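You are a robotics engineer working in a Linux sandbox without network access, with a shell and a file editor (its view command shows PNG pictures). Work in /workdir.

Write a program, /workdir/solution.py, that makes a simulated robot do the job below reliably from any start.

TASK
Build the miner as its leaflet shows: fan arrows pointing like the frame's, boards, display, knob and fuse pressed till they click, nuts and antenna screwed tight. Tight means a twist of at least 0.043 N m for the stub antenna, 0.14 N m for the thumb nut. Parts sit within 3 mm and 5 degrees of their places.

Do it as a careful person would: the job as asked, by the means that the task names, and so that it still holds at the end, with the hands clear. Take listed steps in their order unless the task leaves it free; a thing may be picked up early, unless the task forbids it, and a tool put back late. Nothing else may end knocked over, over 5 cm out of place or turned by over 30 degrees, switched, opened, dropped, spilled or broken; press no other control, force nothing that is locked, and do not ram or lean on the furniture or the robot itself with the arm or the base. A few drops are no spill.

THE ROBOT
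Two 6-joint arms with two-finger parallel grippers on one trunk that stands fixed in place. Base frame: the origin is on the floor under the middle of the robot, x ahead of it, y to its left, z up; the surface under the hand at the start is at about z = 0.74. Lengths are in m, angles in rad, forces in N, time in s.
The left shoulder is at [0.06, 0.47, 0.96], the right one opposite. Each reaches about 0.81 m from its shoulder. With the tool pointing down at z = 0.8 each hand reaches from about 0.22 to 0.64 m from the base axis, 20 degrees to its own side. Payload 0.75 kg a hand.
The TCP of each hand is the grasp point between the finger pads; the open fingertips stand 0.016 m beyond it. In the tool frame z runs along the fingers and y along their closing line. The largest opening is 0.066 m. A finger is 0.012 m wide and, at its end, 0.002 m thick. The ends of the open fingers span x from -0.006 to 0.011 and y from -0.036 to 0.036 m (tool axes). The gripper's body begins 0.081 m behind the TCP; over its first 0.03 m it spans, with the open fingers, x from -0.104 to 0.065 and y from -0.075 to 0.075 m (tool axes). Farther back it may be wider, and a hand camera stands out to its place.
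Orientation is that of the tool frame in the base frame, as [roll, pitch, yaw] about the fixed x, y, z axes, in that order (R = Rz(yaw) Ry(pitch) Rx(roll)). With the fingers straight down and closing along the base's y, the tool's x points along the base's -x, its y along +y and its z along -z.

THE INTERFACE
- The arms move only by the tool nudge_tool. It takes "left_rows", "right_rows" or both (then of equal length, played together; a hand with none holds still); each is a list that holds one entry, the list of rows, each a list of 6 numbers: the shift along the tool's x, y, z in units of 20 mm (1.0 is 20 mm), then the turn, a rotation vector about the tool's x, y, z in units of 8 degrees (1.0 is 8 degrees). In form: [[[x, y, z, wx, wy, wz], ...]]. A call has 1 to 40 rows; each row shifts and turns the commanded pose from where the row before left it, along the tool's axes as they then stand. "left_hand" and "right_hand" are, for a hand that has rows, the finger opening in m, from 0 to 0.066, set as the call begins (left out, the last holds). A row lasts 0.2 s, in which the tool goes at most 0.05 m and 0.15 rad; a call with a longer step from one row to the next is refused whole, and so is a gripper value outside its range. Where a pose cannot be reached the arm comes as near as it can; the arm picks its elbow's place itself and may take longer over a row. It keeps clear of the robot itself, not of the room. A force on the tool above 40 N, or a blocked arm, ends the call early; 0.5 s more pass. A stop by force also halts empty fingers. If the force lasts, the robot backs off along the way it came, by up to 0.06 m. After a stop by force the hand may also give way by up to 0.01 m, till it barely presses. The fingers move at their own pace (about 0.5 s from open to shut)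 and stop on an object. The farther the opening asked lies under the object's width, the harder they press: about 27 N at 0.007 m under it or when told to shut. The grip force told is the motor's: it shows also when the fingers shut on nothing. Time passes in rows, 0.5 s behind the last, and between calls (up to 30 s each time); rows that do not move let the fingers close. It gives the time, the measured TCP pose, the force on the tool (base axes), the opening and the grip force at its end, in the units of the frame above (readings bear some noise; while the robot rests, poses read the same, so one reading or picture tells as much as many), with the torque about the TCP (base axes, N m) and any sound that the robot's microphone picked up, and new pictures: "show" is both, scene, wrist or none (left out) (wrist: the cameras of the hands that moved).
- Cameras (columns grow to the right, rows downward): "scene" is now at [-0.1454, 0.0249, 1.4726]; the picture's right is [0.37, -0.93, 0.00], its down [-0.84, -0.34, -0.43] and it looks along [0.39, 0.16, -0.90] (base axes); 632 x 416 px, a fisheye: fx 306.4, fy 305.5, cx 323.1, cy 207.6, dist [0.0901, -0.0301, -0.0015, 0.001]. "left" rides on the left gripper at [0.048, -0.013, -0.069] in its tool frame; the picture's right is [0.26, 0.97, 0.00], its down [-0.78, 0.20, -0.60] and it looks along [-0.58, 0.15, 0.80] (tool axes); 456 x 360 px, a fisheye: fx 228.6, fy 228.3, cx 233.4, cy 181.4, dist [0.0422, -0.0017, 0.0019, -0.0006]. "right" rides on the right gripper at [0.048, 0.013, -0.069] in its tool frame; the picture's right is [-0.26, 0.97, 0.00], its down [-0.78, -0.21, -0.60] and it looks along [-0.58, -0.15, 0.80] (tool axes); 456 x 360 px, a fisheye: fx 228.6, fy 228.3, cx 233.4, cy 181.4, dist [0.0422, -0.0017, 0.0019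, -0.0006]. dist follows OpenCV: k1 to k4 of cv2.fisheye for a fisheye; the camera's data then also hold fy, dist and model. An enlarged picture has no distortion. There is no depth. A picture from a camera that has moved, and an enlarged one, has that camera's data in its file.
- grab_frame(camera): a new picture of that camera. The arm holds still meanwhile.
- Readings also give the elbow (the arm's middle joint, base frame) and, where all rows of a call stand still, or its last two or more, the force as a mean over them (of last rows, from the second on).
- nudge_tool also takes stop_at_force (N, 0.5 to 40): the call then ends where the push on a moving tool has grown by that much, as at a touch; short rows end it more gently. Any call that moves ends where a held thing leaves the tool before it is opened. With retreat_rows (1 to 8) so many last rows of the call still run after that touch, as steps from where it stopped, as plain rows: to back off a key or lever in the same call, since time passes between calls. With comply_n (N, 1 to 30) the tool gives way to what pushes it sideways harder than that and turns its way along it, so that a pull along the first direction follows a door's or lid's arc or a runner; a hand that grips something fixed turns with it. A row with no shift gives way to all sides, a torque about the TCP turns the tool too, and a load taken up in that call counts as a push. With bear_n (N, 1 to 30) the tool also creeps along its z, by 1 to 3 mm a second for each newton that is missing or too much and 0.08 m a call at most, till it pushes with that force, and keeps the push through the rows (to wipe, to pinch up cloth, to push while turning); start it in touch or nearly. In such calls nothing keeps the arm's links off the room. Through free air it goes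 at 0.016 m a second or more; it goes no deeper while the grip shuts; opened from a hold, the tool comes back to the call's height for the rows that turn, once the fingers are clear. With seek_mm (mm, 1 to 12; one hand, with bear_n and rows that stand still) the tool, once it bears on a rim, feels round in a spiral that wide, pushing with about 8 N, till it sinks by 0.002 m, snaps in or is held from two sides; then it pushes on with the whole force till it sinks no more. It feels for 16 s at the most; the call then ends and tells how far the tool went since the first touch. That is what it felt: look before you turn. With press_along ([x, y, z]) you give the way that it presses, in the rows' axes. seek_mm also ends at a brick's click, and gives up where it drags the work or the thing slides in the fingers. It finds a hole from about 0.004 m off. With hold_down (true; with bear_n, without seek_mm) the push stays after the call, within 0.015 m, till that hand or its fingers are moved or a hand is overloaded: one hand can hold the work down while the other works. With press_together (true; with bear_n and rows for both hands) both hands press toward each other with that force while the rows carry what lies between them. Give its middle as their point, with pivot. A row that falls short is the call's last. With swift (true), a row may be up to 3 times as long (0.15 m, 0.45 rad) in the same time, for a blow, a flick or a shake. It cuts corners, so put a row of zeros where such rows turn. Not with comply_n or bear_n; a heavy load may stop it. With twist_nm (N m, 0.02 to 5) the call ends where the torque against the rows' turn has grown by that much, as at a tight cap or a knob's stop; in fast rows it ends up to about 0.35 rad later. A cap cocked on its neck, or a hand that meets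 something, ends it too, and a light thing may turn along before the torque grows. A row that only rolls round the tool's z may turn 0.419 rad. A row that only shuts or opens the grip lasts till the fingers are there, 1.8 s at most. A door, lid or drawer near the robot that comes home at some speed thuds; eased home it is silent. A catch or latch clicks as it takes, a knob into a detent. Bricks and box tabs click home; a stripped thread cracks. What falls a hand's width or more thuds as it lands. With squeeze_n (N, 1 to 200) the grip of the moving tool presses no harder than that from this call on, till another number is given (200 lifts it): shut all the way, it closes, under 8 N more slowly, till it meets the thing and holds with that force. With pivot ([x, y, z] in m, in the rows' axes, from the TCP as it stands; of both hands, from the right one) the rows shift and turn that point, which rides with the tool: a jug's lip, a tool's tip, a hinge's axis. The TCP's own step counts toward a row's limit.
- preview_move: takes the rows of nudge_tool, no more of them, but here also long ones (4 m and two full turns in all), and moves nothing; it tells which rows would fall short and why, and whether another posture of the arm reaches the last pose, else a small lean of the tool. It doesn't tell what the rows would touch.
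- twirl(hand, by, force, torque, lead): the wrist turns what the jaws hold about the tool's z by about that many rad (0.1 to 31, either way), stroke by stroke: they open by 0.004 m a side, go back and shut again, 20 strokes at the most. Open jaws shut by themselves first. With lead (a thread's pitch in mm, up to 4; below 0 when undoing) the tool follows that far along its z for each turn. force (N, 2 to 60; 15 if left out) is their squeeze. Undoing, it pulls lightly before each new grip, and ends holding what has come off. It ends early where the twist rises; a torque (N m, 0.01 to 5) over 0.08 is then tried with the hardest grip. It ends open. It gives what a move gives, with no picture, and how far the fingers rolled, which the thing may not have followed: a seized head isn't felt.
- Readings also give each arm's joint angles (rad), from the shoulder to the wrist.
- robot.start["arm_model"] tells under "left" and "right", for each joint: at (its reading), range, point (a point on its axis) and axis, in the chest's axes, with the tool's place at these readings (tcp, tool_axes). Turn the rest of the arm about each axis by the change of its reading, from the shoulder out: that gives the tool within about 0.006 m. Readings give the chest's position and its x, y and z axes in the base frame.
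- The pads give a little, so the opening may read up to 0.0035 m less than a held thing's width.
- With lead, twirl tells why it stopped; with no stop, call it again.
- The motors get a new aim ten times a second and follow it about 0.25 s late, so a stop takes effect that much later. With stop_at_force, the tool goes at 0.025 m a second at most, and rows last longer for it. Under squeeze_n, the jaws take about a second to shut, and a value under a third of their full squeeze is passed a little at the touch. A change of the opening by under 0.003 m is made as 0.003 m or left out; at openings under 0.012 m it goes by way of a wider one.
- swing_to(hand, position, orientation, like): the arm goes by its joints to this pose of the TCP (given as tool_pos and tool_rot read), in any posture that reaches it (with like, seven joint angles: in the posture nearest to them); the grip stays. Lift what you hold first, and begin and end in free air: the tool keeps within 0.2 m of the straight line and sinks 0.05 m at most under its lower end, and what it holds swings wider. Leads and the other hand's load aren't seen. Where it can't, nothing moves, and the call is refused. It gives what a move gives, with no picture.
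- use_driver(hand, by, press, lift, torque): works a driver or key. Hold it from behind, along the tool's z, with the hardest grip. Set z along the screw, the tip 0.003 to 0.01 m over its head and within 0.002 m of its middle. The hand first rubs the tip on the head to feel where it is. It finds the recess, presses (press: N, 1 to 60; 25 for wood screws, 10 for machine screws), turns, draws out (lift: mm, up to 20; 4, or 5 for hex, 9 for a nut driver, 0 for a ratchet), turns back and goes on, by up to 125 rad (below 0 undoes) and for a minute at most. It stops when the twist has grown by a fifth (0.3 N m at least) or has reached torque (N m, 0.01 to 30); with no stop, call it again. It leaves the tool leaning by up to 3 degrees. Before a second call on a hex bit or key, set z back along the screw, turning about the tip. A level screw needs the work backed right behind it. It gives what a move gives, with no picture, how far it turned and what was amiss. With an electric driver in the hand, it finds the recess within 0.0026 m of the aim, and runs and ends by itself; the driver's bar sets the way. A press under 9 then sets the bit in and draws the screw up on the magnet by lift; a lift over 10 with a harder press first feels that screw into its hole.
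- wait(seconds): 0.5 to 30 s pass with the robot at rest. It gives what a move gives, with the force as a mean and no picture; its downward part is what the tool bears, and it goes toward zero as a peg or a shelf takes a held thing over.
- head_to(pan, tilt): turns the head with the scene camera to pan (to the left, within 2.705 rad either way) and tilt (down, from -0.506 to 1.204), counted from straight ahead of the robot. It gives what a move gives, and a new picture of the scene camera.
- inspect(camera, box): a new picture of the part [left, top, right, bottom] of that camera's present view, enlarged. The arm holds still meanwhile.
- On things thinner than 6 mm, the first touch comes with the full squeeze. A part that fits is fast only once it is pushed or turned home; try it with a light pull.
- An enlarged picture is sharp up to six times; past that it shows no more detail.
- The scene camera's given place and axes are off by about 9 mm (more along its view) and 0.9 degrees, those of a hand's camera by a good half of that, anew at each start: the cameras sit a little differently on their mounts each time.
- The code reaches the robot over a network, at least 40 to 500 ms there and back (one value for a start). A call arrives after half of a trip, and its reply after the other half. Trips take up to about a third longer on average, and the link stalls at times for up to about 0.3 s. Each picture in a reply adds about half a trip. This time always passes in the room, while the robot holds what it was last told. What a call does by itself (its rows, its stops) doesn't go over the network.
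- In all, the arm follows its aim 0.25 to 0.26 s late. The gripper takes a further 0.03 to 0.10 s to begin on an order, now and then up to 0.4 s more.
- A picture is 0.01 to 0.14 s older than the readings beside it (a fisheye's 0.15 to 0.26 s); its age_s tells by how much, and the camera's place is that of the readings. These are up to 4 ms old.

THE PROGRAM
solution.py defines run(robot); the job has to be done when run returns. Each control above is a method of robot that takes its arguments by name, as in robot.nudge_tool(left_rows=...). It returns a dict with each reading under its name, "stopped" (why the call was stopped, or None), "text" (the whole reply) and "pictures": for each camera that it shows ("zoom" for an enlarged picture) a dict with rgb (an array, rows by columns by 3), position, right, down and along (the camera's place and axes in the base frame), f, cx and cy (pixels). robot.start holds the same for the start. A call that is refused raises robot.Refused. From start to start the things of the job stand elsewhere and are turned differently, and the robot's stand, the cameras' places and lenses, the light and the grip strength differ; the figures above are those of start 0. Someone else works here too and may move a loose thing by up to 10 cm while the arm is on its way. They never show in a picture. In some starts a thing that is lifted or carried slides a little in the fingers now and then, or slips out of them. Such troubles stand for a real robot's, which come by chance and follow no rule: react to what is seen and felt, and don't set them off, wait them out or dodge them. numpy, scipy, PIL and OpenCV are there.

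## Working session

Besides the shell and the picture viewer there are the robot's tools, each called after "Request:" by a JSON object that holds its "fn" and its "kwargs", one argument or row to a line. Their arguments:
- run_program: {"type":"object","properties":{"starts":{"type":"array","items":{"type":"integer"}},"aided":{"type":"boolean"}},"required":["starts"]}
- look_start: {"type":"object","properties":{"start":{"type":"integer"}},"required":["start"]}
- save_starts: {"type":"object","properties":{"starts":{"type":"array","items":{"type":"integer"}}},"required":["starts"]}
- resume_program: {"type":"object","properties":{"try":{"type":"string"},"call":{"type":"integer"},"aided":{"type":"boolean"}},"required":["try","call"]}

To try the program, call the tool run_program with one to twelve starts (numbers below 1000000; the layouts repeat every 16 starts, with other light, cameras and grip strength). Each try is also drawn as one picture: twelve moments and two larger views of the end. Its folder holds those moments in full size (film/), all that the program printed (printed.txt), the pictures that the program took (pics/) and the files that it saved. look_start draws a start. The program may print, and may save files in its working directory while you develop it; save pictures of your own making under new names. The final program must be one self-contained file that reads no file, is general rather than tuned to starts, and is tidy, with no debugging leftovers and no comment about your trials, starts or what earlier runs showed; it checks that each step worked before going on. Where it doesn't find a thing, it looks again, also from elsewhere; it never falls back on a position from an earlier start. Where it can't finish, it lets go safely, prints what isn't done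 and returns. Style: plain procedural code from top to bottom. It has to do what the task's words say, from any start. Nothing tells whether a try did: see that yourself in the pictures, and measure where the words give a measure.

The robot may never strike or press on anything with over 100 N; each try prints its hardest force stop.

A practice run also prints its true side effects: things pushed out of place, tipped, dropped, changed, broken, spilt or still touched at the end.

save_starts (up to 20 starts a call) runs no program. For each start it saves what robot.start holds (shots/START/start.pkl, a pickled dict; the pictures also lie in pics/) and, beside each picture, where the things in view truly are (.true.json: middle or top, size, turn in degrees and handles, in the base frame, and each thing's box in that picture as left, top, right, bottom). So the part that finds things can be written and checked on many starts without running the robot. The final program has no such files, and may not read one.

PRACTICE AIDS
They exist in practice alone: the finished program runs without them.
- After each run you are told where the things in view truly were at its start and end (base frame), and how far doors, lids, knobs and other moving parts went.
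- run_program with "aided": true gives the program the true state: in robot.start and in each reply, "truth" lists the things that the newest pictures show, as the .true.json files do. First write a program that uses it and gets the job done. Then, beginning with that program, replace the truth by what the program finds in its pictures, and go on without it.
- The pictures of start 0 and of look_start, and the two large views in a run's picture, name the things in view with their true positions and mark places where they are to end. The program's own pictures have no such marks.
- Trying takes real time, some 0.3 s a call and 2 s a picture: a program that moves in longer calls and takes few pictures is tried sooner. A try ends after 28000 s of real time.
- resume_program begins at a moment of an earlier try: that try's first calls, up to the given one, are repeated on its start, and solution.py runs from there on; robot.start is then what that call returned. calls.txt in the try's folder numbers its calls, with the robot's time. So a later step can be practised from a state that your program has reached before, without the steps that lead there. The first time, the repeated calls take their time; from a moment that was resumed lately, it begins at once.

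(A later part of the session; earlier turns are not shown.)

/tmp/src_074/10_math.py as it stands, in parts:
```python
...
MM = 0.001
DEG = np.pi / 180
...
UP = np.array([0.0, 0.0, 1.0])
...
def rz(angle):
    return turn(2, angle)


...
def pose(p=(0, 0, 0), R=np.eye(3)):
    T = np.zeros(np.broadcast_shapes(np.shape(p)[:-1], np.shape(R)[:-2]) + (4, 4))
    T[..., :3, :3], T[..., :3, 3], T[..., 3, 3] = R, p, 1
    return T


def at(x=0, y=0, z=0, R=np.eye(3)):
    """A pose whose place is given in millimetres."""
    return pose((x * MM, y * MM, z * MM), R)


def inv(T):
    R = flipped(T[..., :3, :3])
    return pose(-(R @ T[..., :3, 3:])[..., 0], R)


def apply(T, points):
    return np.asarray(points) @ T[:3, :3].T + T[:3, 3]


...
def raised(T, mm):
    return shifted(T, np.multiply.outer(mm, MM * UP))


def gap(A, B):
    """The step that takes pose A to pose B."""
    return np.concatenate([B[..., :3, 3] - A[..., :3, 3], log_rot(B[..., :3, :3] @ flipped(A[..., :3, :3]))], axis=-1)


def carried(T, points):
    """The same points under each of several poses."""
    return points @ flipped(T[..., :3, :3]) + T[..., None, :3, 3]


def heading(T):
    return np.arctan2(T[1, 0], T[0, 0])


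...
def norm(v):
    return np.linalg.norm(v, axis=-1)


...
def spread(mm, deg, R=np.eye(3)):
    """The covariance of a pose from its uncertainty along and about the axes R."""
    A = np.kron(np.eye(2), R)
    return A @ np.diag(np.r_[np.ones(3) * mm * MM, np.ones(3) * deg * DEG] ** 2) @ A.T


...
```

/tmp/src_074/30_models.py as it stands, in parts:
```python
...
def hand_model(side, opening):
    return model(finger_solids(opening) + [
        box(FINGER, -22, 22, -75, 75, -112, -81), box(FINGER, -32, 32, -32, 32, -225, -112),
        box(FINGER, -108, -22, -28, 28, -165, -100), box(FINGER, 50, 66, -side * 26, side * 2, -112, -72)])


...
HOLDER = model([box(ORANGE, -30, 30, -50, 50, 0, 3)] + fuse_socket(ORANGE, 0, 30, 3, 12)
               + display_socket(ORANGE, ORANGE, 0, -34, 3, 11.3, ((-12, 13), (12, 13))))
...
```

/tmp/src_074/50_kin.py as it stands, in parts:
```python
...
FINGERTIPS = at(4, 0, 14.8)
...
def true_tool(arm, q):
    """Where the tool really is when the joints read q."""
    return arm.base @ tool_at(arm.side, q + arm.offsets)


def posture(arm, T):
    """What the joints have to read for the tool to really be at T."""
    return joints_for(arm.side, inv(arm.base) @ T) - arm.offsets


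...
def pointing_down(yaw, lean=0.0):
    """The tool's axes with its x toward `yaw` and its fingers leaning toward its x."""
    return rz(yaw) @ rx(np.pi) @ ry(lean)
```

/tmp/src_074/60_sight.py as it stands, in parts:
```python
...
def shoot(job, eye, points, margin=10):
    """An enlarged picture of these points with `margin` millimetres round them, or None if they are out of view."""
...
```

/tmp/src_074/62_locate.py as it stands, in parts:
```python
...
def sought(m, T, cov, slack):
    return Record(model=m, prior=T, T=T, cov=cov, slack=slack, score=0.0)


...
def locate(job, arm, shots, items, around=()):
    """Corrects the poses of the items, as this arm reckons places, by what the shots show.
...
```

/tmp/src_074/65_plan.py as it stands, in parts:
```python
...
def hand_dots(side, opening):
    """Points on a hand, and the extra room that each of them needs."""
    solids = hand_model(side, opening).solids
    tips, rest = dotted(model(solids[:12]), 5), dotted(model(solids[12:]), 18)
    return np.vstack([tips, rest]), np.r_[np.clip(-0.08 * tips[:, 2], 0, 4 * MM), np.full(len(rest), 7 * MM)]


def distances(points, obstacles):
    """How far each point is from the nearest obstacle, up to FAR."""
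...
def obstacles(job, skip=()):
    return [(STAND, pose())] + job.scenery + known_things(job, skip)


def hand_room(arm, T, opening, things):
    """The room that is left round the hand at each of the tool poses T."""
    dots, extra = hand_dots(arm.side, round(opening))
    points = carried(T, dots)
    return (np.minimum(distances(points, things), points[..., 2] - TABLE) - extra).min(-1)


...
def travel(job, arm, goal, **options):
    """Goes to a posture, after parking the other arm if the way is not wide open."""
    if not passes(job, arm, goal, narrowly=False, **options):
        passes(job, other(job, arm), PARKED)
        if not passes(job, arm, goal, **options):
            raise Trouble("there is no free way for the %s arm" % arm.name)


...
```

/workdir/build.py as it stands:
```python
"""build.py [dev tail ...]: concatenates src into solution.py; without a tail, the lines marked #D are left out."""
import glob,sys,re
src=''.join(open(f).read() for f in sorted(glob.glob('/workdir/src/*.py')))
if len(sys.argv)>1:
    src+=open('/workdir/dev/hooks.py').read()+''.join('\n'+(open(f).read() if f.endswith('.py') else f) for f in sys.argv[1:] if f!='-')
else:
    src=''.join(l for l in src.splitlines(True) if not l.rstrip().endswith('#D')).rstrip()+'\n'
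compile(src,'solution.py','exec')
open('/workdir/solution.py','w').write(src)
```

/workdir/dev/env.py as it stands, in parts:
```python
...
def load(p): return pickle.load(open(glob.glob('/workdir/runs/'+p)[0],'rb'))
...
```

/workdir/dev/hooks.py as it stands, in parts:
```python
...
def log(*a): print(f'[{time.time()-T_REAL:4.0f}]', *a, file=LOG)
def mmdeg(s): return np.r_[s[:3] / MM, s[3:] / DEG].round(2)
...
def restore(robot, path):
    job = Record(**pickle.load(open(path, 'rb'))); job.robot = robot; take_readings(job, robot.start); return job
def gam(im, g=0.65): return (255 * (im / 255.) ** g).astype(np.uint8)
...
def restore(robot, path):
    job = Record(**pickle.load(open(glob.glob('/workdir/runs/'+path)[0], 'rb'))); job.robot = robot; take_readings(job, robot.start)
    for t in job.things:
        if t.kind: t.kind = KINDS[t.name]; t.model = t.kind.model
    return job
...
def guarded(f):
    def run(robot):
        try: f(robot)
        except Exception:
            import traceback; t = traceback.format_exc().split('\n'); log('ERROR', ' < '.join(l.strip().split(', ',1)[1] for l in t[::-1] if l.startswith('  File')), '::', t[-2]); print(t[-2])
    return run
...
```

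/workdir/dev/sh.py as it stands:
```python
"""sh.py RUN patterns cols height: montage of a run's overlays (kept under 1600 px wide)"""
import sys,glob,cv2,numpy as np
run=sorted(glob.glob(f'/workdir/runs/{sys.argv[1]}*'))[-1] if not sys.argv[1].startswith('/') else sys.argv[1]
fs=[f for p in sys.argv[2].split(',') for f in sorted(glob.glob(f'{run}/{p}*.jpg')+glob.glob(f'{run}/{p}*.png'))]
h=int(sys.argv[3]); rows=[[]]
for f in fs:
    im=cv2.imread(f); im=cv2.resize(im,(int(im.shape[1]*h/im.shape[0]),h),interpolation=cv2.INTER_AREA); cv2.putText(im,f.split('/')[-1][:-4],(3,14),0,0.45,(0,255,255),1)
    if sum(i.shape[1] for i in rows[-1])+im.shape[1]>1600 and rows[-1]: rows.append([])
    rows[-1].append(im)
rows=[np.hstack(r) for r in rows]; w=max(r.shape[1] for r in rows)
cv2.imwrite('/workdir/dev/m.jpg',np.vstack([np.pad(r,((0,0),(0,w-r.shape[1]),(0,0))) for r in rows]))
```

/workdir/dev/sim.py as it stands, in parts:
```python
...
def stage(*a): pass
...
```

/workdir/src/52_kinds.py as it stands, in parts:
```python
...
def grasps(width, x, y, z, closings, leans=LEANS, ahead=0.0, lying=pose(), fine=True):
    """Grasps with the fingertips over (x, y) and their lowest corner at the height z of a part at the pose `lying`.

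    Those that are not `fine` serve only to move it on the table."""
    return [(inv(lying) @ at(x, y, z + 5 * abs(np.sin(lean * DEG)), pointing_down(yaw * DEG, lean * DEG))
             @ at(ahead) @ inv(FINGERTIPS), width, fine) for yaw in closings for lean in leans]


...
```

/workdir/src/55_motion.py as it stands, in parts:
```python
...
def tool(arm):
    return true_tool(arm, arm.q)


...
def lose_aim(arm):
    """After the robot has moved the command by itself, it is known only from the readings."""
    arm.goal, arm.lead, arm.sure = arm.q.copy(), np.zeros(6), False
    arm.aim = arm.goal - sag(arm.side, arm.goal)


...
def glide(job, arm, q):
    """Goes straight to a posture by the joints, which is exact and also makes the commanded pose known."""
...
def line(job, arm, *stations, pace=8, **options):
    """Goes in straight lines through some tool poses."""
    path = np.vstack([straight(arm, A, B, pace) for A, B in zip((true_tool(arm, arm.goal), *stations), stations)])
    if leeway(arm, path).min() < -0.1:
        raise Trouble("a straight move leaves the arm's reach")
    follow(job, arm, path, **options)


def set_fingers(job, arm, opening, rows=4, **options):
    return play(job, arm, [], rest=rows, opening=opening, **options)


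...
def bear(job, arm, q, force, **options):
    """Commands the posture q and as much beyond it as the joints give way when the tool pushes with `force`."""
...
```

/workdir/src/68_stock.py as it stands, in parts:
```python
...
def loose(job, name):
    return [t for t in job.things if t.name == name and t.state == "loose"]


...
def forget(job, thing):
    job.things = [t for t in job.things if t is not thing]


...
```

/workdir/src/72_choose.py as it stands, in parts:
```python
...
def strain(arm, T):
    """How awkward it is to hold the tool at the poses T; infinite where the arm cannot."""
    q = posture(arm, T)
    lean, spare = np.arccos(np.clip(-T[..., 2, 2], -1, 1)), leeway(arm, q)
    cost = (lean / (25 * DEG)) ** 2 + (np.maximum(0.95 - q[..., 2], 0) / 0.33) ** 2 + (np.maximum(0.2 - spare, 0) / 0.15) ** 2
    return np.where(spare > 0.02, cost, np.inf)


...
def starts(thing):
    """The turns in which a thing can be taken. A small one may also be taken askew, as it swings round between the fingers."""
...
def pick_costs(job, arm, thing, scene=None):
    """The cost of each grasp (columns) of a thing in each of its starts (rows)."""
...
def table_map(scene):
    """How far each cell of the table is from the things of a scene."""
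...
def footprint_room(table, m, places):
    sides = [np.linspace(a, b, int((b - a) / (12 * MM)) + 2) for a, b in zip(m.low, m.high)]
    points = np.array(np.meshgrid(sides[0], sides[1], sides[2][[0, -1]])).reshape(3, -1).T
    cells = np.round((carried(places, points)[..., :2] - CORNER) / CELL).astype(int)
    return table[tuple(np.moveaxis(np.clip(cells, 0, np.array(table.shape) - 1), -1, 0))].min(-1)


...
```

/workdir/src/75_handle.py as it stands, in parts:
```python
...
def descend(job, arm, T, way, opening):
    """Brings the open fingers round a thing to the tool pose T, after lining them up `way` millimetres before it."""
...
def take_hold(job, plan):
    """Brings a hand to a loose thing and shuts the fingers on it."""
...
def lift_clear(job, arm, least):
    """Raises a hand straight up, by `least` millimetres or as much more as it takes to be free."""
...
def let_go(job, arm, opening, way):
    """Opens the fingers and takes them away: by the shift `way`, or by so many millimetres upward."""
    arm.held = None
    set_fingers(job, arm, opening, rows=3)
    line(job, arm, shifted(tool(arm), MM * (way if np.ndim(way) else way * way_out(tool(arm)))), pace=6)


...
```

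View /workdir/dev/m.jpg

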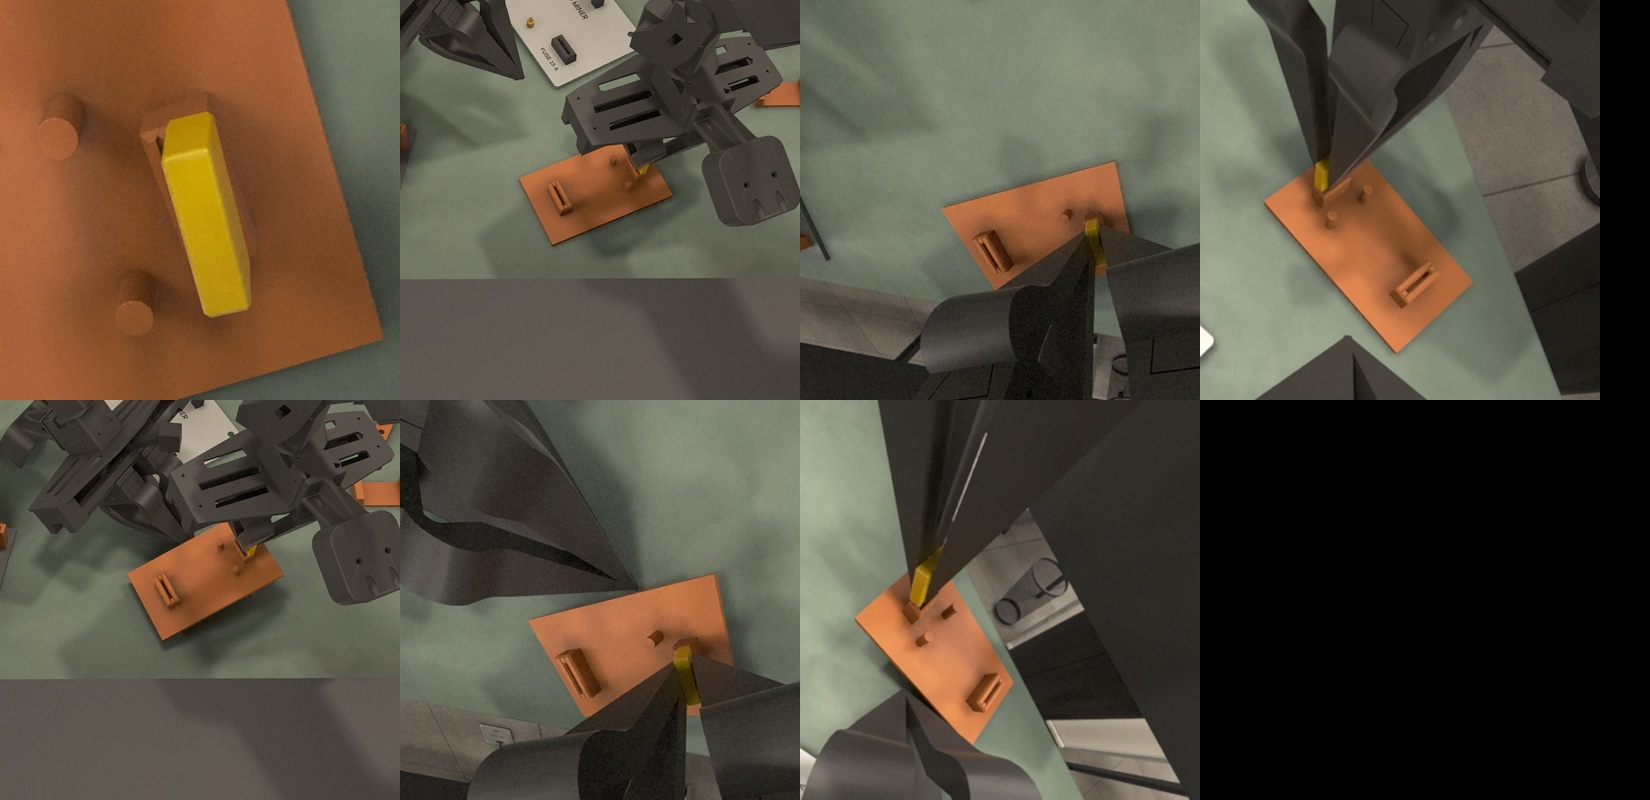

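```bash
cd /workdir; cat > dev/t_jam.py <<'EOF'

def run(robot):
    job = restore(robot, '075_start124/cp_0078*'); job.threads = {}
    fuse, holder = loose(job, 'fuse')[0], loose(job, 'holder')[0]
    arm, helper = job.arms[1], job.arms[0]; k = fuse.kind
    costs = pick_costs(job, arm, fuse)
    scene = obstacles(job, [fuse, holder]); table = table_map(scene)
    best = None
    spots0 = np.array([(x, y, 3) for x in (-6, 0, 6) for y in (-12, -6, 0)]) * MM
    n, yw, lean = (a.ravel() for a in np.meshgrid(range(len(spots0)), np.arange(0, 360, 20) * DEG, np.arange(-60, 61, 15) * DEG))
    dots, extra = hand_dots(helper.side, 0)
    for s, g in zip(*np.nonzero(np.isfinite(costs[:2]))):
        rel = inv(holder.T) @ fuse.T @ starts(fuse)[s] @ k.grasps[g]
        Pl = pose(spots0[n] + 5 * MM * np.abs(np.sin(lean))[:, None] * UP, pointing_down(yw, lean)) @ inv(FINGERTIPS)
        bodies = [(hand_model(arm.side, 19), raised(rel, u)) for u in (0, 20)]
        room = (distances(carried(raised(Pl, 2), dots[::2]), bodies) - extra[::2]).min(-1) - 8 * MM
        room = np.minimum(room, (distances(carried(raised(Pl, 4), dots[::2]), [(HOLDER, pose())]) - extra[::2]).min(-1))
        ok = np.flatnonzero(room > 0)
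        for yaw in range(0, 360, 15):
            S = at(300, -60, 740, rz(yaw * DEG)); T = S @ rel
            if not len(ok) or np.isinf(strain(arm, T)) or footprint_room(table, HOLDER, S[None])[0] < 0 * MM: continue
            c = strain(helper, S @ Pl[ok]) + norm(spots0[n[ok]] - np.array([0, -34, 3]) * MM) / (5 * MM) + strain(arm, T) + costs[s, g]
            for i in np.argsort(c)[:10]:
                if np.isfinite(c[i]) and (best is None or c[i] < best[0]) and hand_room(helper, raised(S @ Pl[ok[i]], 3), 0, scene) > 0:
                    best = c[i], S, S @ Pl[ok[i]], s, g
    c, S, P, s, g = best
    log('GO plan', c, heading(S) / DEG, (inv(S) @ P @ FINGERTIPS)[:3, 3] / MM, P[:3, 2], s, g)
    plan = Record(thing=fuse, arm=arm, grasp=g, start=starts(fuse)[s])
    take_hold(job, plan)
    rel = inv(holder.T) @ true_tool(arm, arm.goal); T = S @ rel
    lift_clear(job, arm, 50)
    forget(job, holder); forget(job, fuse)
    travel(job, arm, posture(arm, raised(T, 50)))
    line(job, arm, raised(T, -1), pace=4, calm=True)
    holder.T = S
    def look(tag):
        part = sought(HOLDER, holder.T, spread((4, 4, 15), (15, 6, 4)), 25)
        shots = [shoot(job, eye, apply(holder.T, HOLDER.outline), 25) for eye in (job.head, arm.eye, helper.eye)]
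        for slack in (25, 6):
            part.slack = slack; locate(job, arm, [s for s in shots if s], [part])
        log('GO', tag, 'holder', mmdeg(gap(pose(), inv(holder.T) @ part.T)), round(part.score, 2), 'hand', mmdeg(gap(T, tool(arm)))[:3], arm.force, helper.force, arm.opening, 'tip', (inv(part.T) @ tool(helper) @ FINGERTIPS)[:3, 3] / MM)
        return part.T
    set_fingers(job, helper, 0)
    travel(job, helper, posture(helper, P @ at(z=-90)))
    P = look('down') @ inv(S) @ P
    line(job, helper, raised(P, 8) @ at(z=-20), raised(P, 8)); glide(job, helper, posture(helper, raised(P, -2)))
    bear(job, helper, helper.q, -30 * UP)
    stage(job, 'pressed'); look('pressed')
    for up in (8, 16, 24, 32):
        line(job, arm, raised(T, up), pace=2); look(up)
run = guarded(run)
EOF
python3 build.py dev/t_jam.py
```

```text
(no output)
```

Request:
{"fn": "resume_program", "kwargs": {
  "try": "075_start124",
  "call": 78,
  "aided": true
}}

```text
start 124: the program ran to its end; ended at 304 s after 40 calls; force stops 0; side effects: mn fuse is still touched; picture: runs/081_start124/film.png
truly, at the start (base frame, m): miner frame middle [0.533, 0.154, 0.786], turned 178.0 degrees; case fan middle [0.367, 0.487, 0.77], turned 79.0 degrees; case fan middle [0.473, 0.401, 0.77], turned -98.0 degrees; fan guard middle [0.487, 0.285, 0.78], turned -90.0 degrees; fan guard middle [0.515, 0.285, 0.78], turned -90.0 degrees; copper bus bar middle [0.55, 0.016, 0.744], turned -123.0 degrees; copper bus bar middle [0.452, -0.25, 0.744], turned 61.0 degrees; side panel middle [0.543, 0.285, 0.784], turned -90.0 degrees; side panel middle [0.571, 0.285, 0.784], turned -90.0 degrees; top deck middle [0.477, -0.047, 0.758], turned -151.0 degrees; hash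 board middle [0.265, 0.138, 0.78], turned -102.0 degrees; hash board middle [0.3, 0.131, 0.78], turned -102.0 degrees; hash board middle [0.335, 0.123, 0.78], turned -102.0 degrees; thumb nut middle [0.421, 0.087, 0.746], turned -90.0 degrees; thumb nut middle [0.449, -0.351, 0.746], turned -104.0 degrees; control board middle [0.561, -0.173, 0.751], turned -175.0 degrees
truly, at the end (base frame, m): miner frame middle [0.533, 0.154, 0.786], turned 178.0 degrees; case fan middle [0.367, 0.487, 0.77], turned 79.0 degrees; fan guard middle [0.487, 0.285, 0.78], turned -90.0 degrees; fan guard middle [0.515, 0.285, 0.78], turned -90.0 degrees; copper bus bar middle [0.55, 0.016, 0.744], turned -123.0 degrees; copper bus bar middle [0.452, -0.25, 0.744], turned 61.0 degrees; side panel middle [0.543, 0.285, 0.784], turned -90.0 degrees; side panel middle [0.571, 0.285, 0.784], turned -90.0 degrees; top deck middle [0.477, -0.047, 0.758], turned -151.0 degrees; hash board middle [0.265, 0.138, 0.78], turned -102.0 degrees; hash board middle [0.3, 0.131, 0.78], turned -102.0 degrees; hash board middle [0.335, 0.123, 0.78], turned -102.0 degrees; thumb nut middle [0.421, 0.087, 0.746], turned -90.0 degrees; thumb nut middle [0.449, -0.351, 0.746], turned -104.0 degrees; control board middle [0.561, -0.173, 0.751], turned -175.0 degrees; display module middle [0.575, -0.346, 0.744], turned -55.0 degrees
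```

```bash
cd /workdir; grep "GO\|ERROR\|call \|gripped" runs/081_start124/log.txt | cut -c1-250; python3 dev/sh.py 081_start124 'o007*,o014*' 420
```

```text
[  31] GO plan 8.913290670978382 -59.99999999999999 [ -0.   -12.     6.54] [-0.35 -0.61 -0.71] 0 9
[  41]   gripped fuse 18.4 of 19.1 28.1 [ 0.07  1.19 -0.48  0.09 -0.01 -0.07]
[  47]   call 91 nudge_tool None right hand out of reach, approached as far as the arm can: row 8 (row 8: the arm would meet the robot's body; short by 0.006 m and 0.0 rad)
[  54] GO down holder [-0.02 -0.14  0.46  0.01  0.01  0.  ] 0.06 hand [-1.47 -1.12 18.56] [-0.5 -0.5  0.4] [-2.5  2.1  1.5] 18.2 tip [-31.75  46.13  68.58]
[  57] checkpoint 0099_pressed call 99
[  59] GO pressed holder [ -0.88  -1.92 -11.77  10.38  28.53  -1.71] 0.24 hand [-1.67 -1.42 17.86] [-0.1 -0.7 -0.1] [ 0.2 -0.7 37.1] 18.2 tip [-6.98 -6.36 15.34]
[  63] GO 8 holder [ 1.74 -3.63 -9.32  4.44 29.48 -1.78] 0.27 hand [-1.61 -3.64 23.1 ] [ 0.1  0.  -1. ] [ 0.6 -0.8 37.4] 18.2 tip [-8.07 -6.61 10.98]
[  66] GO 16 holder [-0.15 -0.14  4.16  0.55  0.61  0.03] 0.17 hand [-1.77 -4.37 30.57] [-0.9  0.  -1.9] [-0.1 -1.  37.4] 18.2 tip [ -0.07 -10.9   -0.31]
[  69] GO 24 holder [-0.04 -0.05  2.94  0.6   1.01  0.01] 0.13 hand [-1.85 -2.82 39.75] [ 0.2  0.5 -1.8] [-0.2 -0.5 37.5] 18.2 tip [ -0.19 -11.01   0.93]
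[  72] GO 32 holder [ 2.78 -0.78  9.69  2.3  29.4  -2.75] 0.29 hand [-2.22 -2.96 47.11] [-0.7 -0.1 -1.5] [ 1.   0.1 37.5] 18.2 tip [  0.68 -10.6   -6.1 ]
```

View /workdir/dev/m.jpg

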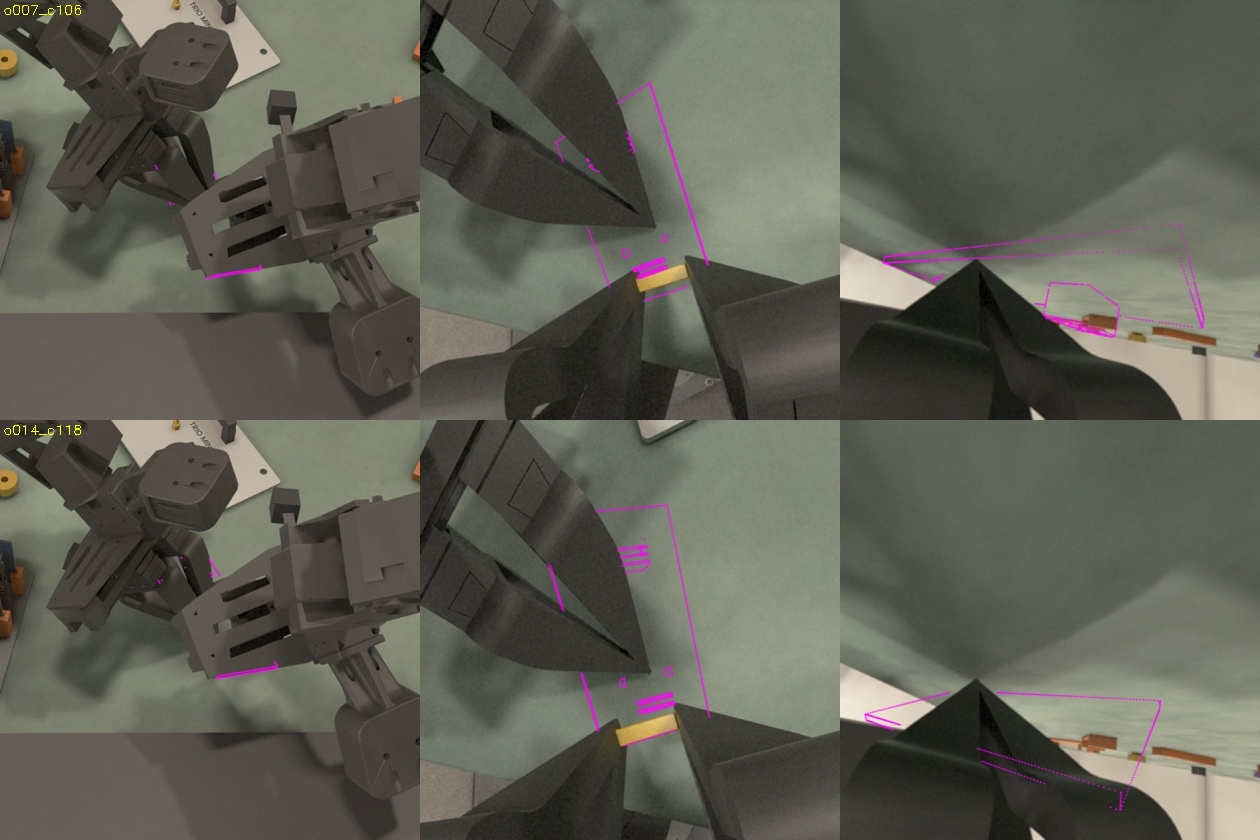

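```bash
cd /workdir; head -14 runs/081_start124/log.txt | cut -c1-200; sed -n 76,92p runs/081_start124/calls.txt; ls runs/081_start124/film; grep -h "gripped fuse" runs/07[4-9]_start124/log.txt runs/080*/log.txt | cut -c1-100; python3 - <<'EOF'
import cv2,glob,numpy as np
fs=sorted(glob.glob('/workdir/runs/081_start124/film/*'))
print(cv2.imread(fs[0]).shape)
EOF
```

```text
[  31] GO plan 8.913290670978382 -59.99999999999999 [ -0.   -12.     6.54] [-0.35 -0.61 -0.71] 0 9
[  38]     locate 0 [-1.45 -0.36  2.89 -3.14  3.13 -1.33] r:0.59/205/w1.0
[  38]     locate 0 [ 0.23 -0.48  0.17 -1.73 -0.71 -0.16] r:0.59/187/w1.0
[  39]     arrive 0 -0.3 1.3
[  40]     arrive 1 -0.4 0.2
[  40]     descend 0 0.4 1.2
[  41]   gripped fuse 18.4 of 19.1 28.1 [ 0.07  1.19 -0.48  0.09 -0.01 -0.07]
[  47]   call 91 nudge_tool None right hand out of reach, approached as far as the arm can: row 8 (row 8: the arm would meet the robot's body; short by 0.006 m and 0.0 rad)
[  53]     locate 0 [-0.16 -0.13  4.25 -0.29  0.2  -0.01] s:0.03/484/w1.0 r:0.03/600/w1.0 l:0.06/600/w1.0
[  53]     locate 0 [ 0.03  0.08 -3.78  0.3  -0.2   0.01] s:0.02/449/w1.0 r:0.06/600/w1.0 l:0.02/600/w1.0
[  54] GO down holder [-0.02 -0.14  0.46  0.01  0.01  0.  ] 0.06 hand [-1.47 -1.12 18.56] [-0.5 -0.5  0.4] [-2.5  2.1  1.5] 18.2 tip [-31.75  46.13  68.58]
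[  57] checkpoint 0099_pressed call 99
[  59]     locate 0 [ -2.33   1.49 -11.49  35.04   6.55  -2.72] s:0.28/93/w0.9 r:0.14/538/w1.0 l:0.14/600/w0.9
[  59]     locate 0 [ 0.23 -1.68 -0.28 -5.12 -1.44  0.88] s:0.24/94/w0.8 r:0.08/600/w1.0 l:0.06/436/w1.0
76 203.9 s inspect
77 204.5 s inspect
78 205.1 s inspect
79 240.8 s nudge_tool
80 241.2 s inspect
81 243.2 s nudge_tool
82 244.3 s swing_to
83 245.4 s swing_to
84 246.6 s swing_to
85 247.7 s swing_to
86 248.9 s swing_to
87 250.8 s nudge_tool
88 253.7 s nudge_tool
89 262.7 s nudge_tool
90 263.8 s nudge_tool
91 266.3 s nudge_tool
92 268.4 s nudge_tool
00_204s.png
01_241s.png
02_241s.png
03_254s.png
04_254s.png
05_268s.png
06_268s.png
07_283s.png
08_283s.png
09_298s.png
10_298s.png
11_304s.png
[1743]   gripped fuse 4.4 of 5.0 28.1 [-0.92 -0.03 -0.01  0.03  0.1   0.02]
[ 105]   gripped fuse 7.6 of 5.0 27.7 [ 0.5   0.06  0.77 -0.09  0.05 -0.35]
[  50]   gripped fuse 4.8 of 5.0 28.1 [ 0.62 -0.79 -0.28  0.05 -0.07 -0.04]
[   5]   gripped fuse 6.0 of 5.0 28.1 [ 0.05 -0.17  0.29  0.32  0.17 -0.16]
[   5]   gripped fuse 4.8 of 5.0 28.1 [ 0.86  0.24 -0.35 -0.3   0.04  0.03]
[   6]   gripped fuse 18.0 of 19.1 27.8 [-0.13  1.51  0.6  -0.04 -0.02 -0.27]
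[   6]   gripped fuse 4.8 of 5.0 27.6 [ 1.03  1.93 -0.79 -0.46  0.13  0.03]
(400, 640, 3)
```

View /workdir/runs/081_start124/film.png

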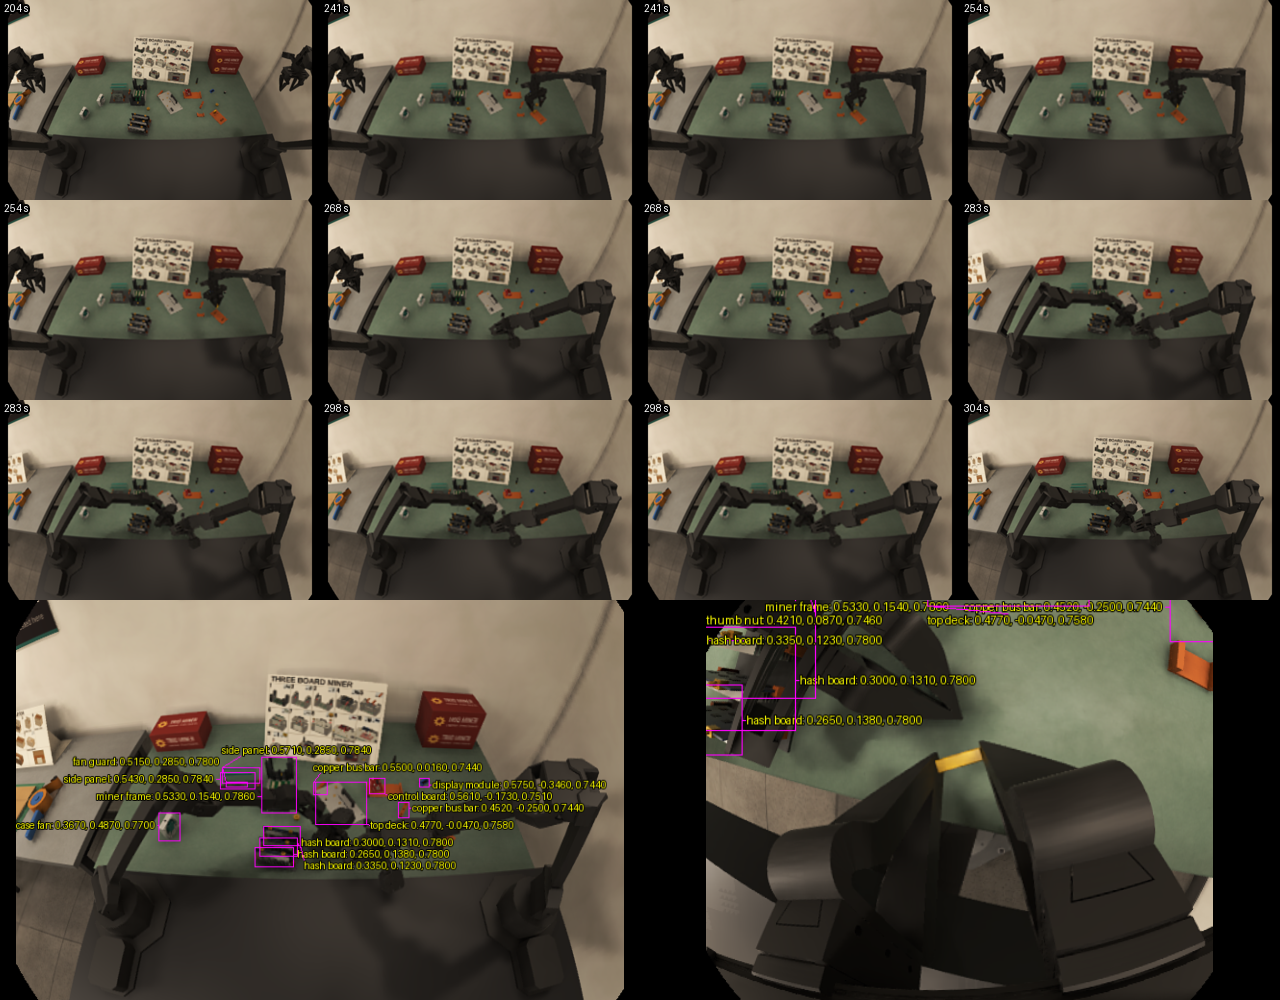

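```bash
cd /workdir; for r in 075 076 077 078 079 080 081; do echo $r; grep -B6 -m1 "gripped fuse" runs/${r}_start124/log.txt | cut -c1-130 | grep -v arrive; done; grep -B9 -m1 "gripped fuse" runs/074_start124/log.txt | cut -c1-130; python3 - <<'EOF'
import cv2,glob,numpy as np,pickle
fs=sorted(glob.glob('/workdir/runs/081_start124/film/*'))
ims=[cv2.resize(cv2.imread(fs[i])[150:290,380:520],(400,400),interpolation=cv2.INTER_CUBIC) for i in (0,2,3,5)]
row=[]
for r in ('077','079','080','081'):
    d=pickle.load(open(f'/workdir/runs/{r}_start124/s001.pkl','rb'))
    im=d['shots'][0]['picture']['rgb']; im=(255*(im/255.)**0.7).astype(np.uint8)
    row.append(cv2.resize(im,(400,400),interpolation=cv2.INTER_CUBIC)[...,::-1])
cv2.imwrite('/workdir/dev/m.jpg',np.vstack([np.hstack(ims),np.hstack(row)]))
EOF
```

```text
075
[  98] checkpoint 0078_ready call 78
[ 102]     locate 0 [ 0.76  0.84 -0.95  3.5   0.55 -2.01] r:0.65/208/w1.0
[ 102]     locate 0 [ 0.   -0.01 -0.09  0.18  0.04 -0.07] r:0.66/207/w1.0
[ 104]     descend 0 -0.7 0.6
[ 105]   gripped fuse 7.6 of 5.0 27.7 [ 0.5   0.06  0.77 -0.09  0.05 -0.35]
076
[  45] fuse in holder [  0.27 -35.71   5.81  -0.02  -0.1   -3.15]
[  47]     locate 0 [-1.19 -0.35 -1.39  0.38  6.15 -2.44] r:0.71/207/w1.0
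[  47]     locate 0 [-0.01 -0.04 -0.14  0.03  0.29 -0.08] r:0.71/205/w1.0
[  49]     descend 0 0.4 1.0
[  50]   gripped fuse 4.8 of 5.0 28.1 [ 0.62 -0.79 -0.28  0.05 -0.07 -0.04]
077
[   0] fuse in holder [  0.27 -35.71   5.81  -0.02  -0.1   -3.15]
[   2]     locate 0 [ 0.7   0.76 -1.05  3.56  0.63 -1.95] r:0.65/205/w1.0
[   2]     locate 0 [ 0.03 -0.02 -0.11  0.18 -0.03 -0.07] r:0.65/207/w1.0
[   4]     descend 0 -0.3 0.3
[   5]   gripped fuse 6.0 of 5.0 28.1 [ 0.05 -0.17  0.29  0.32  0.17 -0.16]
078
[   0] fuse in holder [  0.27 -35.71   5.81  -0.02  -0.1   -3.15]
[   2]     locate 0 [-1.19 -0.34 -1.38  0.38  6.15 -2.42] r:0.70/207/w1.0
[   2]     locate 0 [-0.01 -0.04 -0.14  0.03  0.29 -0.08] r:0.70/205/w1.0
[   4]     descend 0 0.4 0.9
[   5]   gripped fuse 4.8 of 5.0 28.1 [ 0.86  0.24 -0.35 -0.3   0.04  0.03]
079
[   3]     locate 0 [-0.27  0.24  0.75 -0.39 -0.37 -2.  ] r:0.74/234/w1.0
[   3]     locate 0 [-0.02 -0.03  0.1  -0.1  -0.06 -0.09] r:0.73/236/w1.0
[   5]     descend 0 -0.2 1.8
[   6]     descend 1 -0.6 1.6
[   6]   gripped fuse 18.0 of 19.1 27.8 [-0.13  1.51  0.6  -0.04 -0.02 -0.27]
080
[   2]     locate 0 [-0.02 -0.03 -0.1   0.    0.3  -0.07] r:0.70/212/w1.0
[   4]     descend 0 0.2 2.0
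[   5]     descend 1 -0.9 1.7
[   5]     descend 2 0.7 2.4
[   6]   gripped fuse 4.8 of 5.0 27.6 [ 1.03  1.93 -0.79 -0.46  0.13  0.03]
081
[  31] GO plan 8.913290670978382 -59.99999999999999 [ -0.   -12.     6.54] [-0.35 -0.61 -0.71] 0 9
[  38]     locate 0 [-1.45 -0.36  2.89 -3.14  3.13 -1.33] r:0.59/205/w1.0
[  38]     locate 0 [ 0.23 -0.48  0.17 -1.73 -0.71 -0.16] r:0.59/187/w1.0
[  40]     descend 0 0.4 1.2
[  41]   gripped fuse 18.4 of 19.1 28.1 [ 0.07  1.19 -0.48  0.09 -0.01 -0.07]
[1736]     locate 1 [-0.02 -0.01  0.08 -0.03  0.   -0.02] l:0.60/600/w1.0 s:0.73/575/w1.0 r:0.59/560/w1.0
[1736]   FITTED antenna [-0.03 -0.12  0.59  0.02 -0.15  0.65] 0.84
[1736] checkpoint 1069_antenna call 1069
[1736] PLAN fit_part fuse right {'grasp': np.int64(0)} cost 0.0 [ 0.39 -0.32] []
[1739]     locate 0 [-0.14  0.1  -0.31 -0.58  0.64 -2.09] r:0.74/201/w1.0
[1739]     locate 0 [-0.    0.   -0.02 -0.03  0.03 -0.07] r:0.74/201/w1.0
[1741]     arrive 0 -0.2 1.8
[1741]     arrive 1 0.0 0.7
[1742]     descend 0 0.0 0.9
[1743]   gripped fuse 4.4 of 5.0 28.1 [-0.92 -0.03 -0.01  0.03  0.1   0.02]
```

View /workdir/dev/m.jpg

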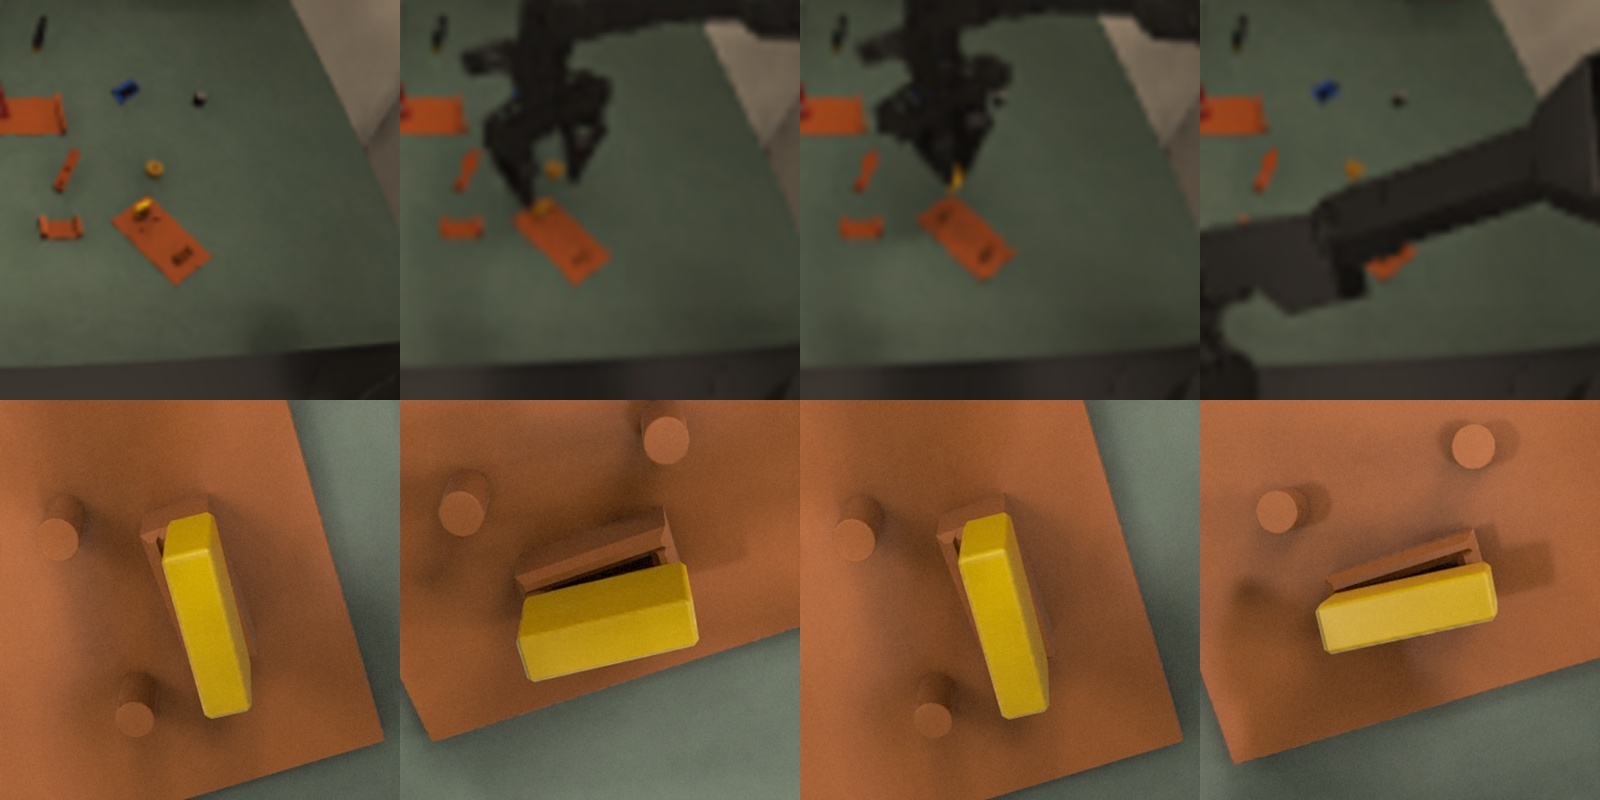

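```bash
cd /workdir; cat > dev/t_jam2.py <<'EOF'

def run(robot):
    job = restore(robot, '075_start124/cp_0078*'); job.threads = {}
    fuse, holder = loose(job, 'fuse')[0], loose(job, 'holder')[0]
    arm = job.arms[1]; k = fuse.kind
    def look(tag):
        part = sought(HOLDER, holder.T, spread((4, 4, 15), (15, 6, 4)), 25)
        shots = [shoot(job, eye, apply(holder.T, HOLDER.outline), 25) for eye in (job.head, arm.eye)]
        for slack in (25, 6):
            part.slack = slack; locate(job, arm, [s for s in shots if s], [part])
        g = mmdeg(gap(pose(), inv(holder.T) @ part.T))
        log('GO', tag, 'holder', g, round(part.score, 2), arm.force, arm.opening)
        return g[2] > 5
    for s, g, up in VARIANTS:
        T = raised(fuse.T @ k.turns[s] @ k.grasps[g], up)
        travel(job, arm, posture(arm, raised(T, 30)), calm=True, opening=40)
        descend(job, arm, T, 13 * UP, k.widths[g] + 18)
        set_fingers(job, arm, 0)
        line(job, arm, raised(T, 20), pace=6)
        if not look((s, g, up)): break
        line(job, arm, raised(T, -1), pace=3)
        let_go(job, arm, k.widths[g] + 18, 28)
run = guarded(run)
EOF
python3 build.py "VARIANTS=[(0,0,3),(0,5,0),(0,5,3),(0,9,0),(0,9,3),(0,8,3)]" dev/t_jam2.py
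```

```text
(no output)
```

Request:
{"fn": "resume_program", "kwargs": {
  "try": "075_start124",
  "call": 78,
  "aided": true
}}

```text
start 124: the program ran to its end; ended at 347 s after 82 calls; force stops 0; side effects: none; picture: runs/082_start124/film.png
truly, at the start (base frame, m): miner frame middle [0.533, 0.154, 0.786], turned 178.0 degrees; case fan middle [0.367, 0.487, 0.77], turned 79.0 degrees; case fan middle [0.473, 0.401, 0.77], turned -98.0 degrees; fan guard middle [0.487, 0.285, 0.78], turned -90.0 degrees; fan guard middle [0.515, 0.285, 0.78], turned -90.0 degrees; copper bus bar middle [0.55, 0.016, 0.744], turned -123.0 degrees; copper bus bar middle [0.452, -0.25, 0.744], turned 61.0 degrees; side panel middle [0.543, 0.285, 0.784], turned -90.0 degrees; side panel middle [0.571, 0.285, 0.784], turned -90.0 degrees; top deck middle [0.477, -0.047, 0.758], turned -151.0 degrees; hash board middle [0.265, 0.138, 0.78], turned -102.0 degrees; hash board middle [0.3, 0.131, 0.78], turned -102.0 degrees; hash board middle [0.335, 0.123, 0.78], turned -102.0 degrees; thumb nut middle [0.421, 0.087, 0.746], turned -90.0 degrees; thumb nut middle [0.449, -0.351, 0.746], turned -104.0 degrees; control board middle [0.561, -0.173, 0.751], turned -175.0 degrees
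truly, at the end (base frame, m): miner frame middle [0.533, 0.154, 0.786], turned 178.0 degrees; case fan middle [0.367, 0.487, 0.77], turned 79.0 degrees; case fan middle [0.473, 0.401, 0.77], turned -98.0 degrees; fan guard middle [0.487, 0.285, 0.78], turned -90.0 degrees; fan guard middle [0.515, 0.285, 0.78], turned -90.0 degrees; copper bus bar middle [0.55, 0.016, 0.744], turned -123.0 degrees; copper bus bar middle [0.452, -0.25, 0.744], turned 61.0 degrees; side panel middle [0.543, 0.285, 0.784], turned -90.0 degrees; side panel middle [0.571, 0.285, 0.784], turned -90.0 degrees; top deck middle [0.477, -0.047, 0.758], turned -151.0 degrees; hash board middle [0.265, 0.138, 0.78], turned -102.0 degrees; hash board middle [0.3, 0.131, 0.78], turned -102.0 degrees; hash board middle [0.335, 0.123, 0.78], turned -102.0 degrees; thumb nut middle [0.421, 0.087, 0.746], turned -90.0 degrees; thumb nut middle [0.449, -0.351, 0.746], turned -104.0 degrees; control board middle [0.561, -0.173, 0.751], turned -175.0 degrees
```

```bash
cd /workdir; grep "GO\|ERROR\|call \|gripped" runs/082_start124/log.txt | cut -c1-250
```

```text
[   6] GO (0, 0, 3) holder [ 0.08  0.6  21.98  0.76  2.15  0.18] 0.64 [ 0.1 -0.4 -1.8] 4.199999999999999
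[  14] GO (0, 5, 0) holder [ 0.26  1.1  20.84  0.05 -0.25  0.97] 0.51 [-1.4 -0.3 -1.6] 18.0
[  21] GO (0, 5, 3) holder [-0.53  2.77 21.95  0.51 -0.22  2.24] 0.49 [-0.8 -0.4 -1. ] 18.0
[  30] GO (0, 9, 0) holder [-0.43  0.95 21.43 -0.01 -0.1   3.86] 0.57 [-0.5  0.4 -3. ] 18.0
[  38] GO (0, 9, 3) holder [-1.25  1.31 21.43 -0.01 -0.11  4.91] 0.58 [ 1.2  0.9 -1.5] 18.0
[  47] GO (0, 8, 3) holder [-6.56  2.2  22.13  0.31  1.51 13.57] 0.56 [-0.4  0.  -2.2] 18.2
```

```bash
cd /workdir; cat > dev/t_jam3.py <<'EOF'

def run(robot):
    job = restore(robot, '075_start124/cp_0078*'); job.threads = {}
    for a in job.arms: lose_aim(a)
    fuse, holder = loose(job, 'fuse')[0], loose(job, 'holder')[0]
    arm = job.arms[1]; k = fuse.kind
    def look(tag):
        part = sought(HOLDER, holder.T, spread((4, 4, 15), (15, 6, 4)), 25)
        shots = [shoot(job, eye, apply(holder.T, HOLDER.outline), 25) for eye in (job.head, arm.eye)]
        for slack in (25, 6):
            part.slack = slack; locate(job, arm, [s for s in shots if s], [part])
        g = mmdeg(gap(pose(), inv(holder.T) @ part.T))
        log('GO', tag, 'holder', g, round(part.score, 2), arm.force, arm.opening, (tool(arm) - T)[:3, 3] / MM)
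        ims = [shoot(job, eye, fuse.T[:3, 3] + 0.015 * UP, 25) for eye in (job.head, arm.eye)]
        NPIC[0] += 1; cv2.imwrite(f'x{NPIC[0]:03d}_{tag}.jpg', np.hstack([cv2.resize(gam(s.rgb), (400, 400)) for s in ims if s])[..., ::-1])
    T = tool(arm)
    look('start')
    glide(job, arm, arm.goal)
    for up in (4, 8, 14, 22):
        line(job, arm, raised(T, up), pace=2); look(up)
run = guarded(run)
EOF
python3 build.py dev/t_jam3.py
```

```text
(no output)
```

Request:
{"fn": "resume_program", "kwargs": {
  "try": "081_start124",
  "call": 87,
  "aided": true
}}

```text
start 124: the program ran to its end; ended at 275 s after 25 calls; force stops 0; side effects: mn fuse is still touched; picture: runs/083_start124/film.png
truly, at the start (base frame, m): miner frame middle [0.533, 0.154, 0.786], turned 178.0 degrees; case fan middle [0.367, 0.487, 0.77], turned 79.0 degrees; case fan middle [0.473, 0.401, 0.77], turned -98.0 degrees; fan guard middle [0.487, 0.285, 0.78], turned -90.0 degrees; fan guard middle [0.515, 0.285, 0.78], turned -90.0 degrees; copper bus bar middle [0.55, 0.016, 0.744], turned -123.0 degrees; copper bus bar middle [0.452, -0.25, 0.744], turned 61.0 degrees; side panel middle [0.543, 0.285, 0.784], turned -90.0 degrees; side panel middle [0.571, 0.285, 0.784], turned -90.0 degrees; top deck middle [0.477, -0.047, 0.758], turned -151.0 degrees; hash board middle [0.265, 0.138, 0.78], turned -102.0 degrees; hash board middle [0.3, 0.131, 0.78], turned -102.0 degrees; hash board middle [0.335, 0.123, 0.78], turned -102.0 degrees; thumb nut middle [0.421, 0.087, 0.746], turned -90.0 degrees; thumb nut middle [0.449, -0.351, 0.746], turned -104.0 degrees; control board middle [0.561, -0.173, 0.751], turned -175.0 degrees
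truly, at the end (base frame, m): miner frame middle [0.533, 0.154, 0.786], turned 178.0 degrees; case fan middle [0.367, 0.487, 0.77], turned 79.0 degrees; case fan middle [0.473, 0.401, 0.77], turned -98.0 degrees; fan guard middle [0.487, 0.285, 0.78], turned -90.0 degrees; fan guard middle [0.515, 0.285, 0.78], turned -90.0 degrees; copper bus bar middle [0.55, 0.016, 0.744], turned -123.0 degrees; copper bus bar middle [0.452, -0.25, 0.744], turned 61.0 degrees; side panel middle [0.543, 0.285, 0.784], turned -90.0 degrees; side panel middle [0.571, 0.285, 0.784], turned -90.0 degrees; top deck middle [0.477, -0.047, 0.758], turned -151.0 degrees; hash board middle [0.265, 0.138, 0.78], turned -102.0 degrees; hash board middle [0.3, 0.131, 0.78], turned -102.0 degrees; hash board middle [0.335, 0.123, 0.78], turned -102.0 degrees; thumb nut middle [0.421, 0.087, 0.746], turned -90.0 degrees; control board middle [0.561, -0.173, 0.751], turned -175.0 degrees; fuse middle [0.389, -0.321, 0.776], turned -58.0 degrees
```

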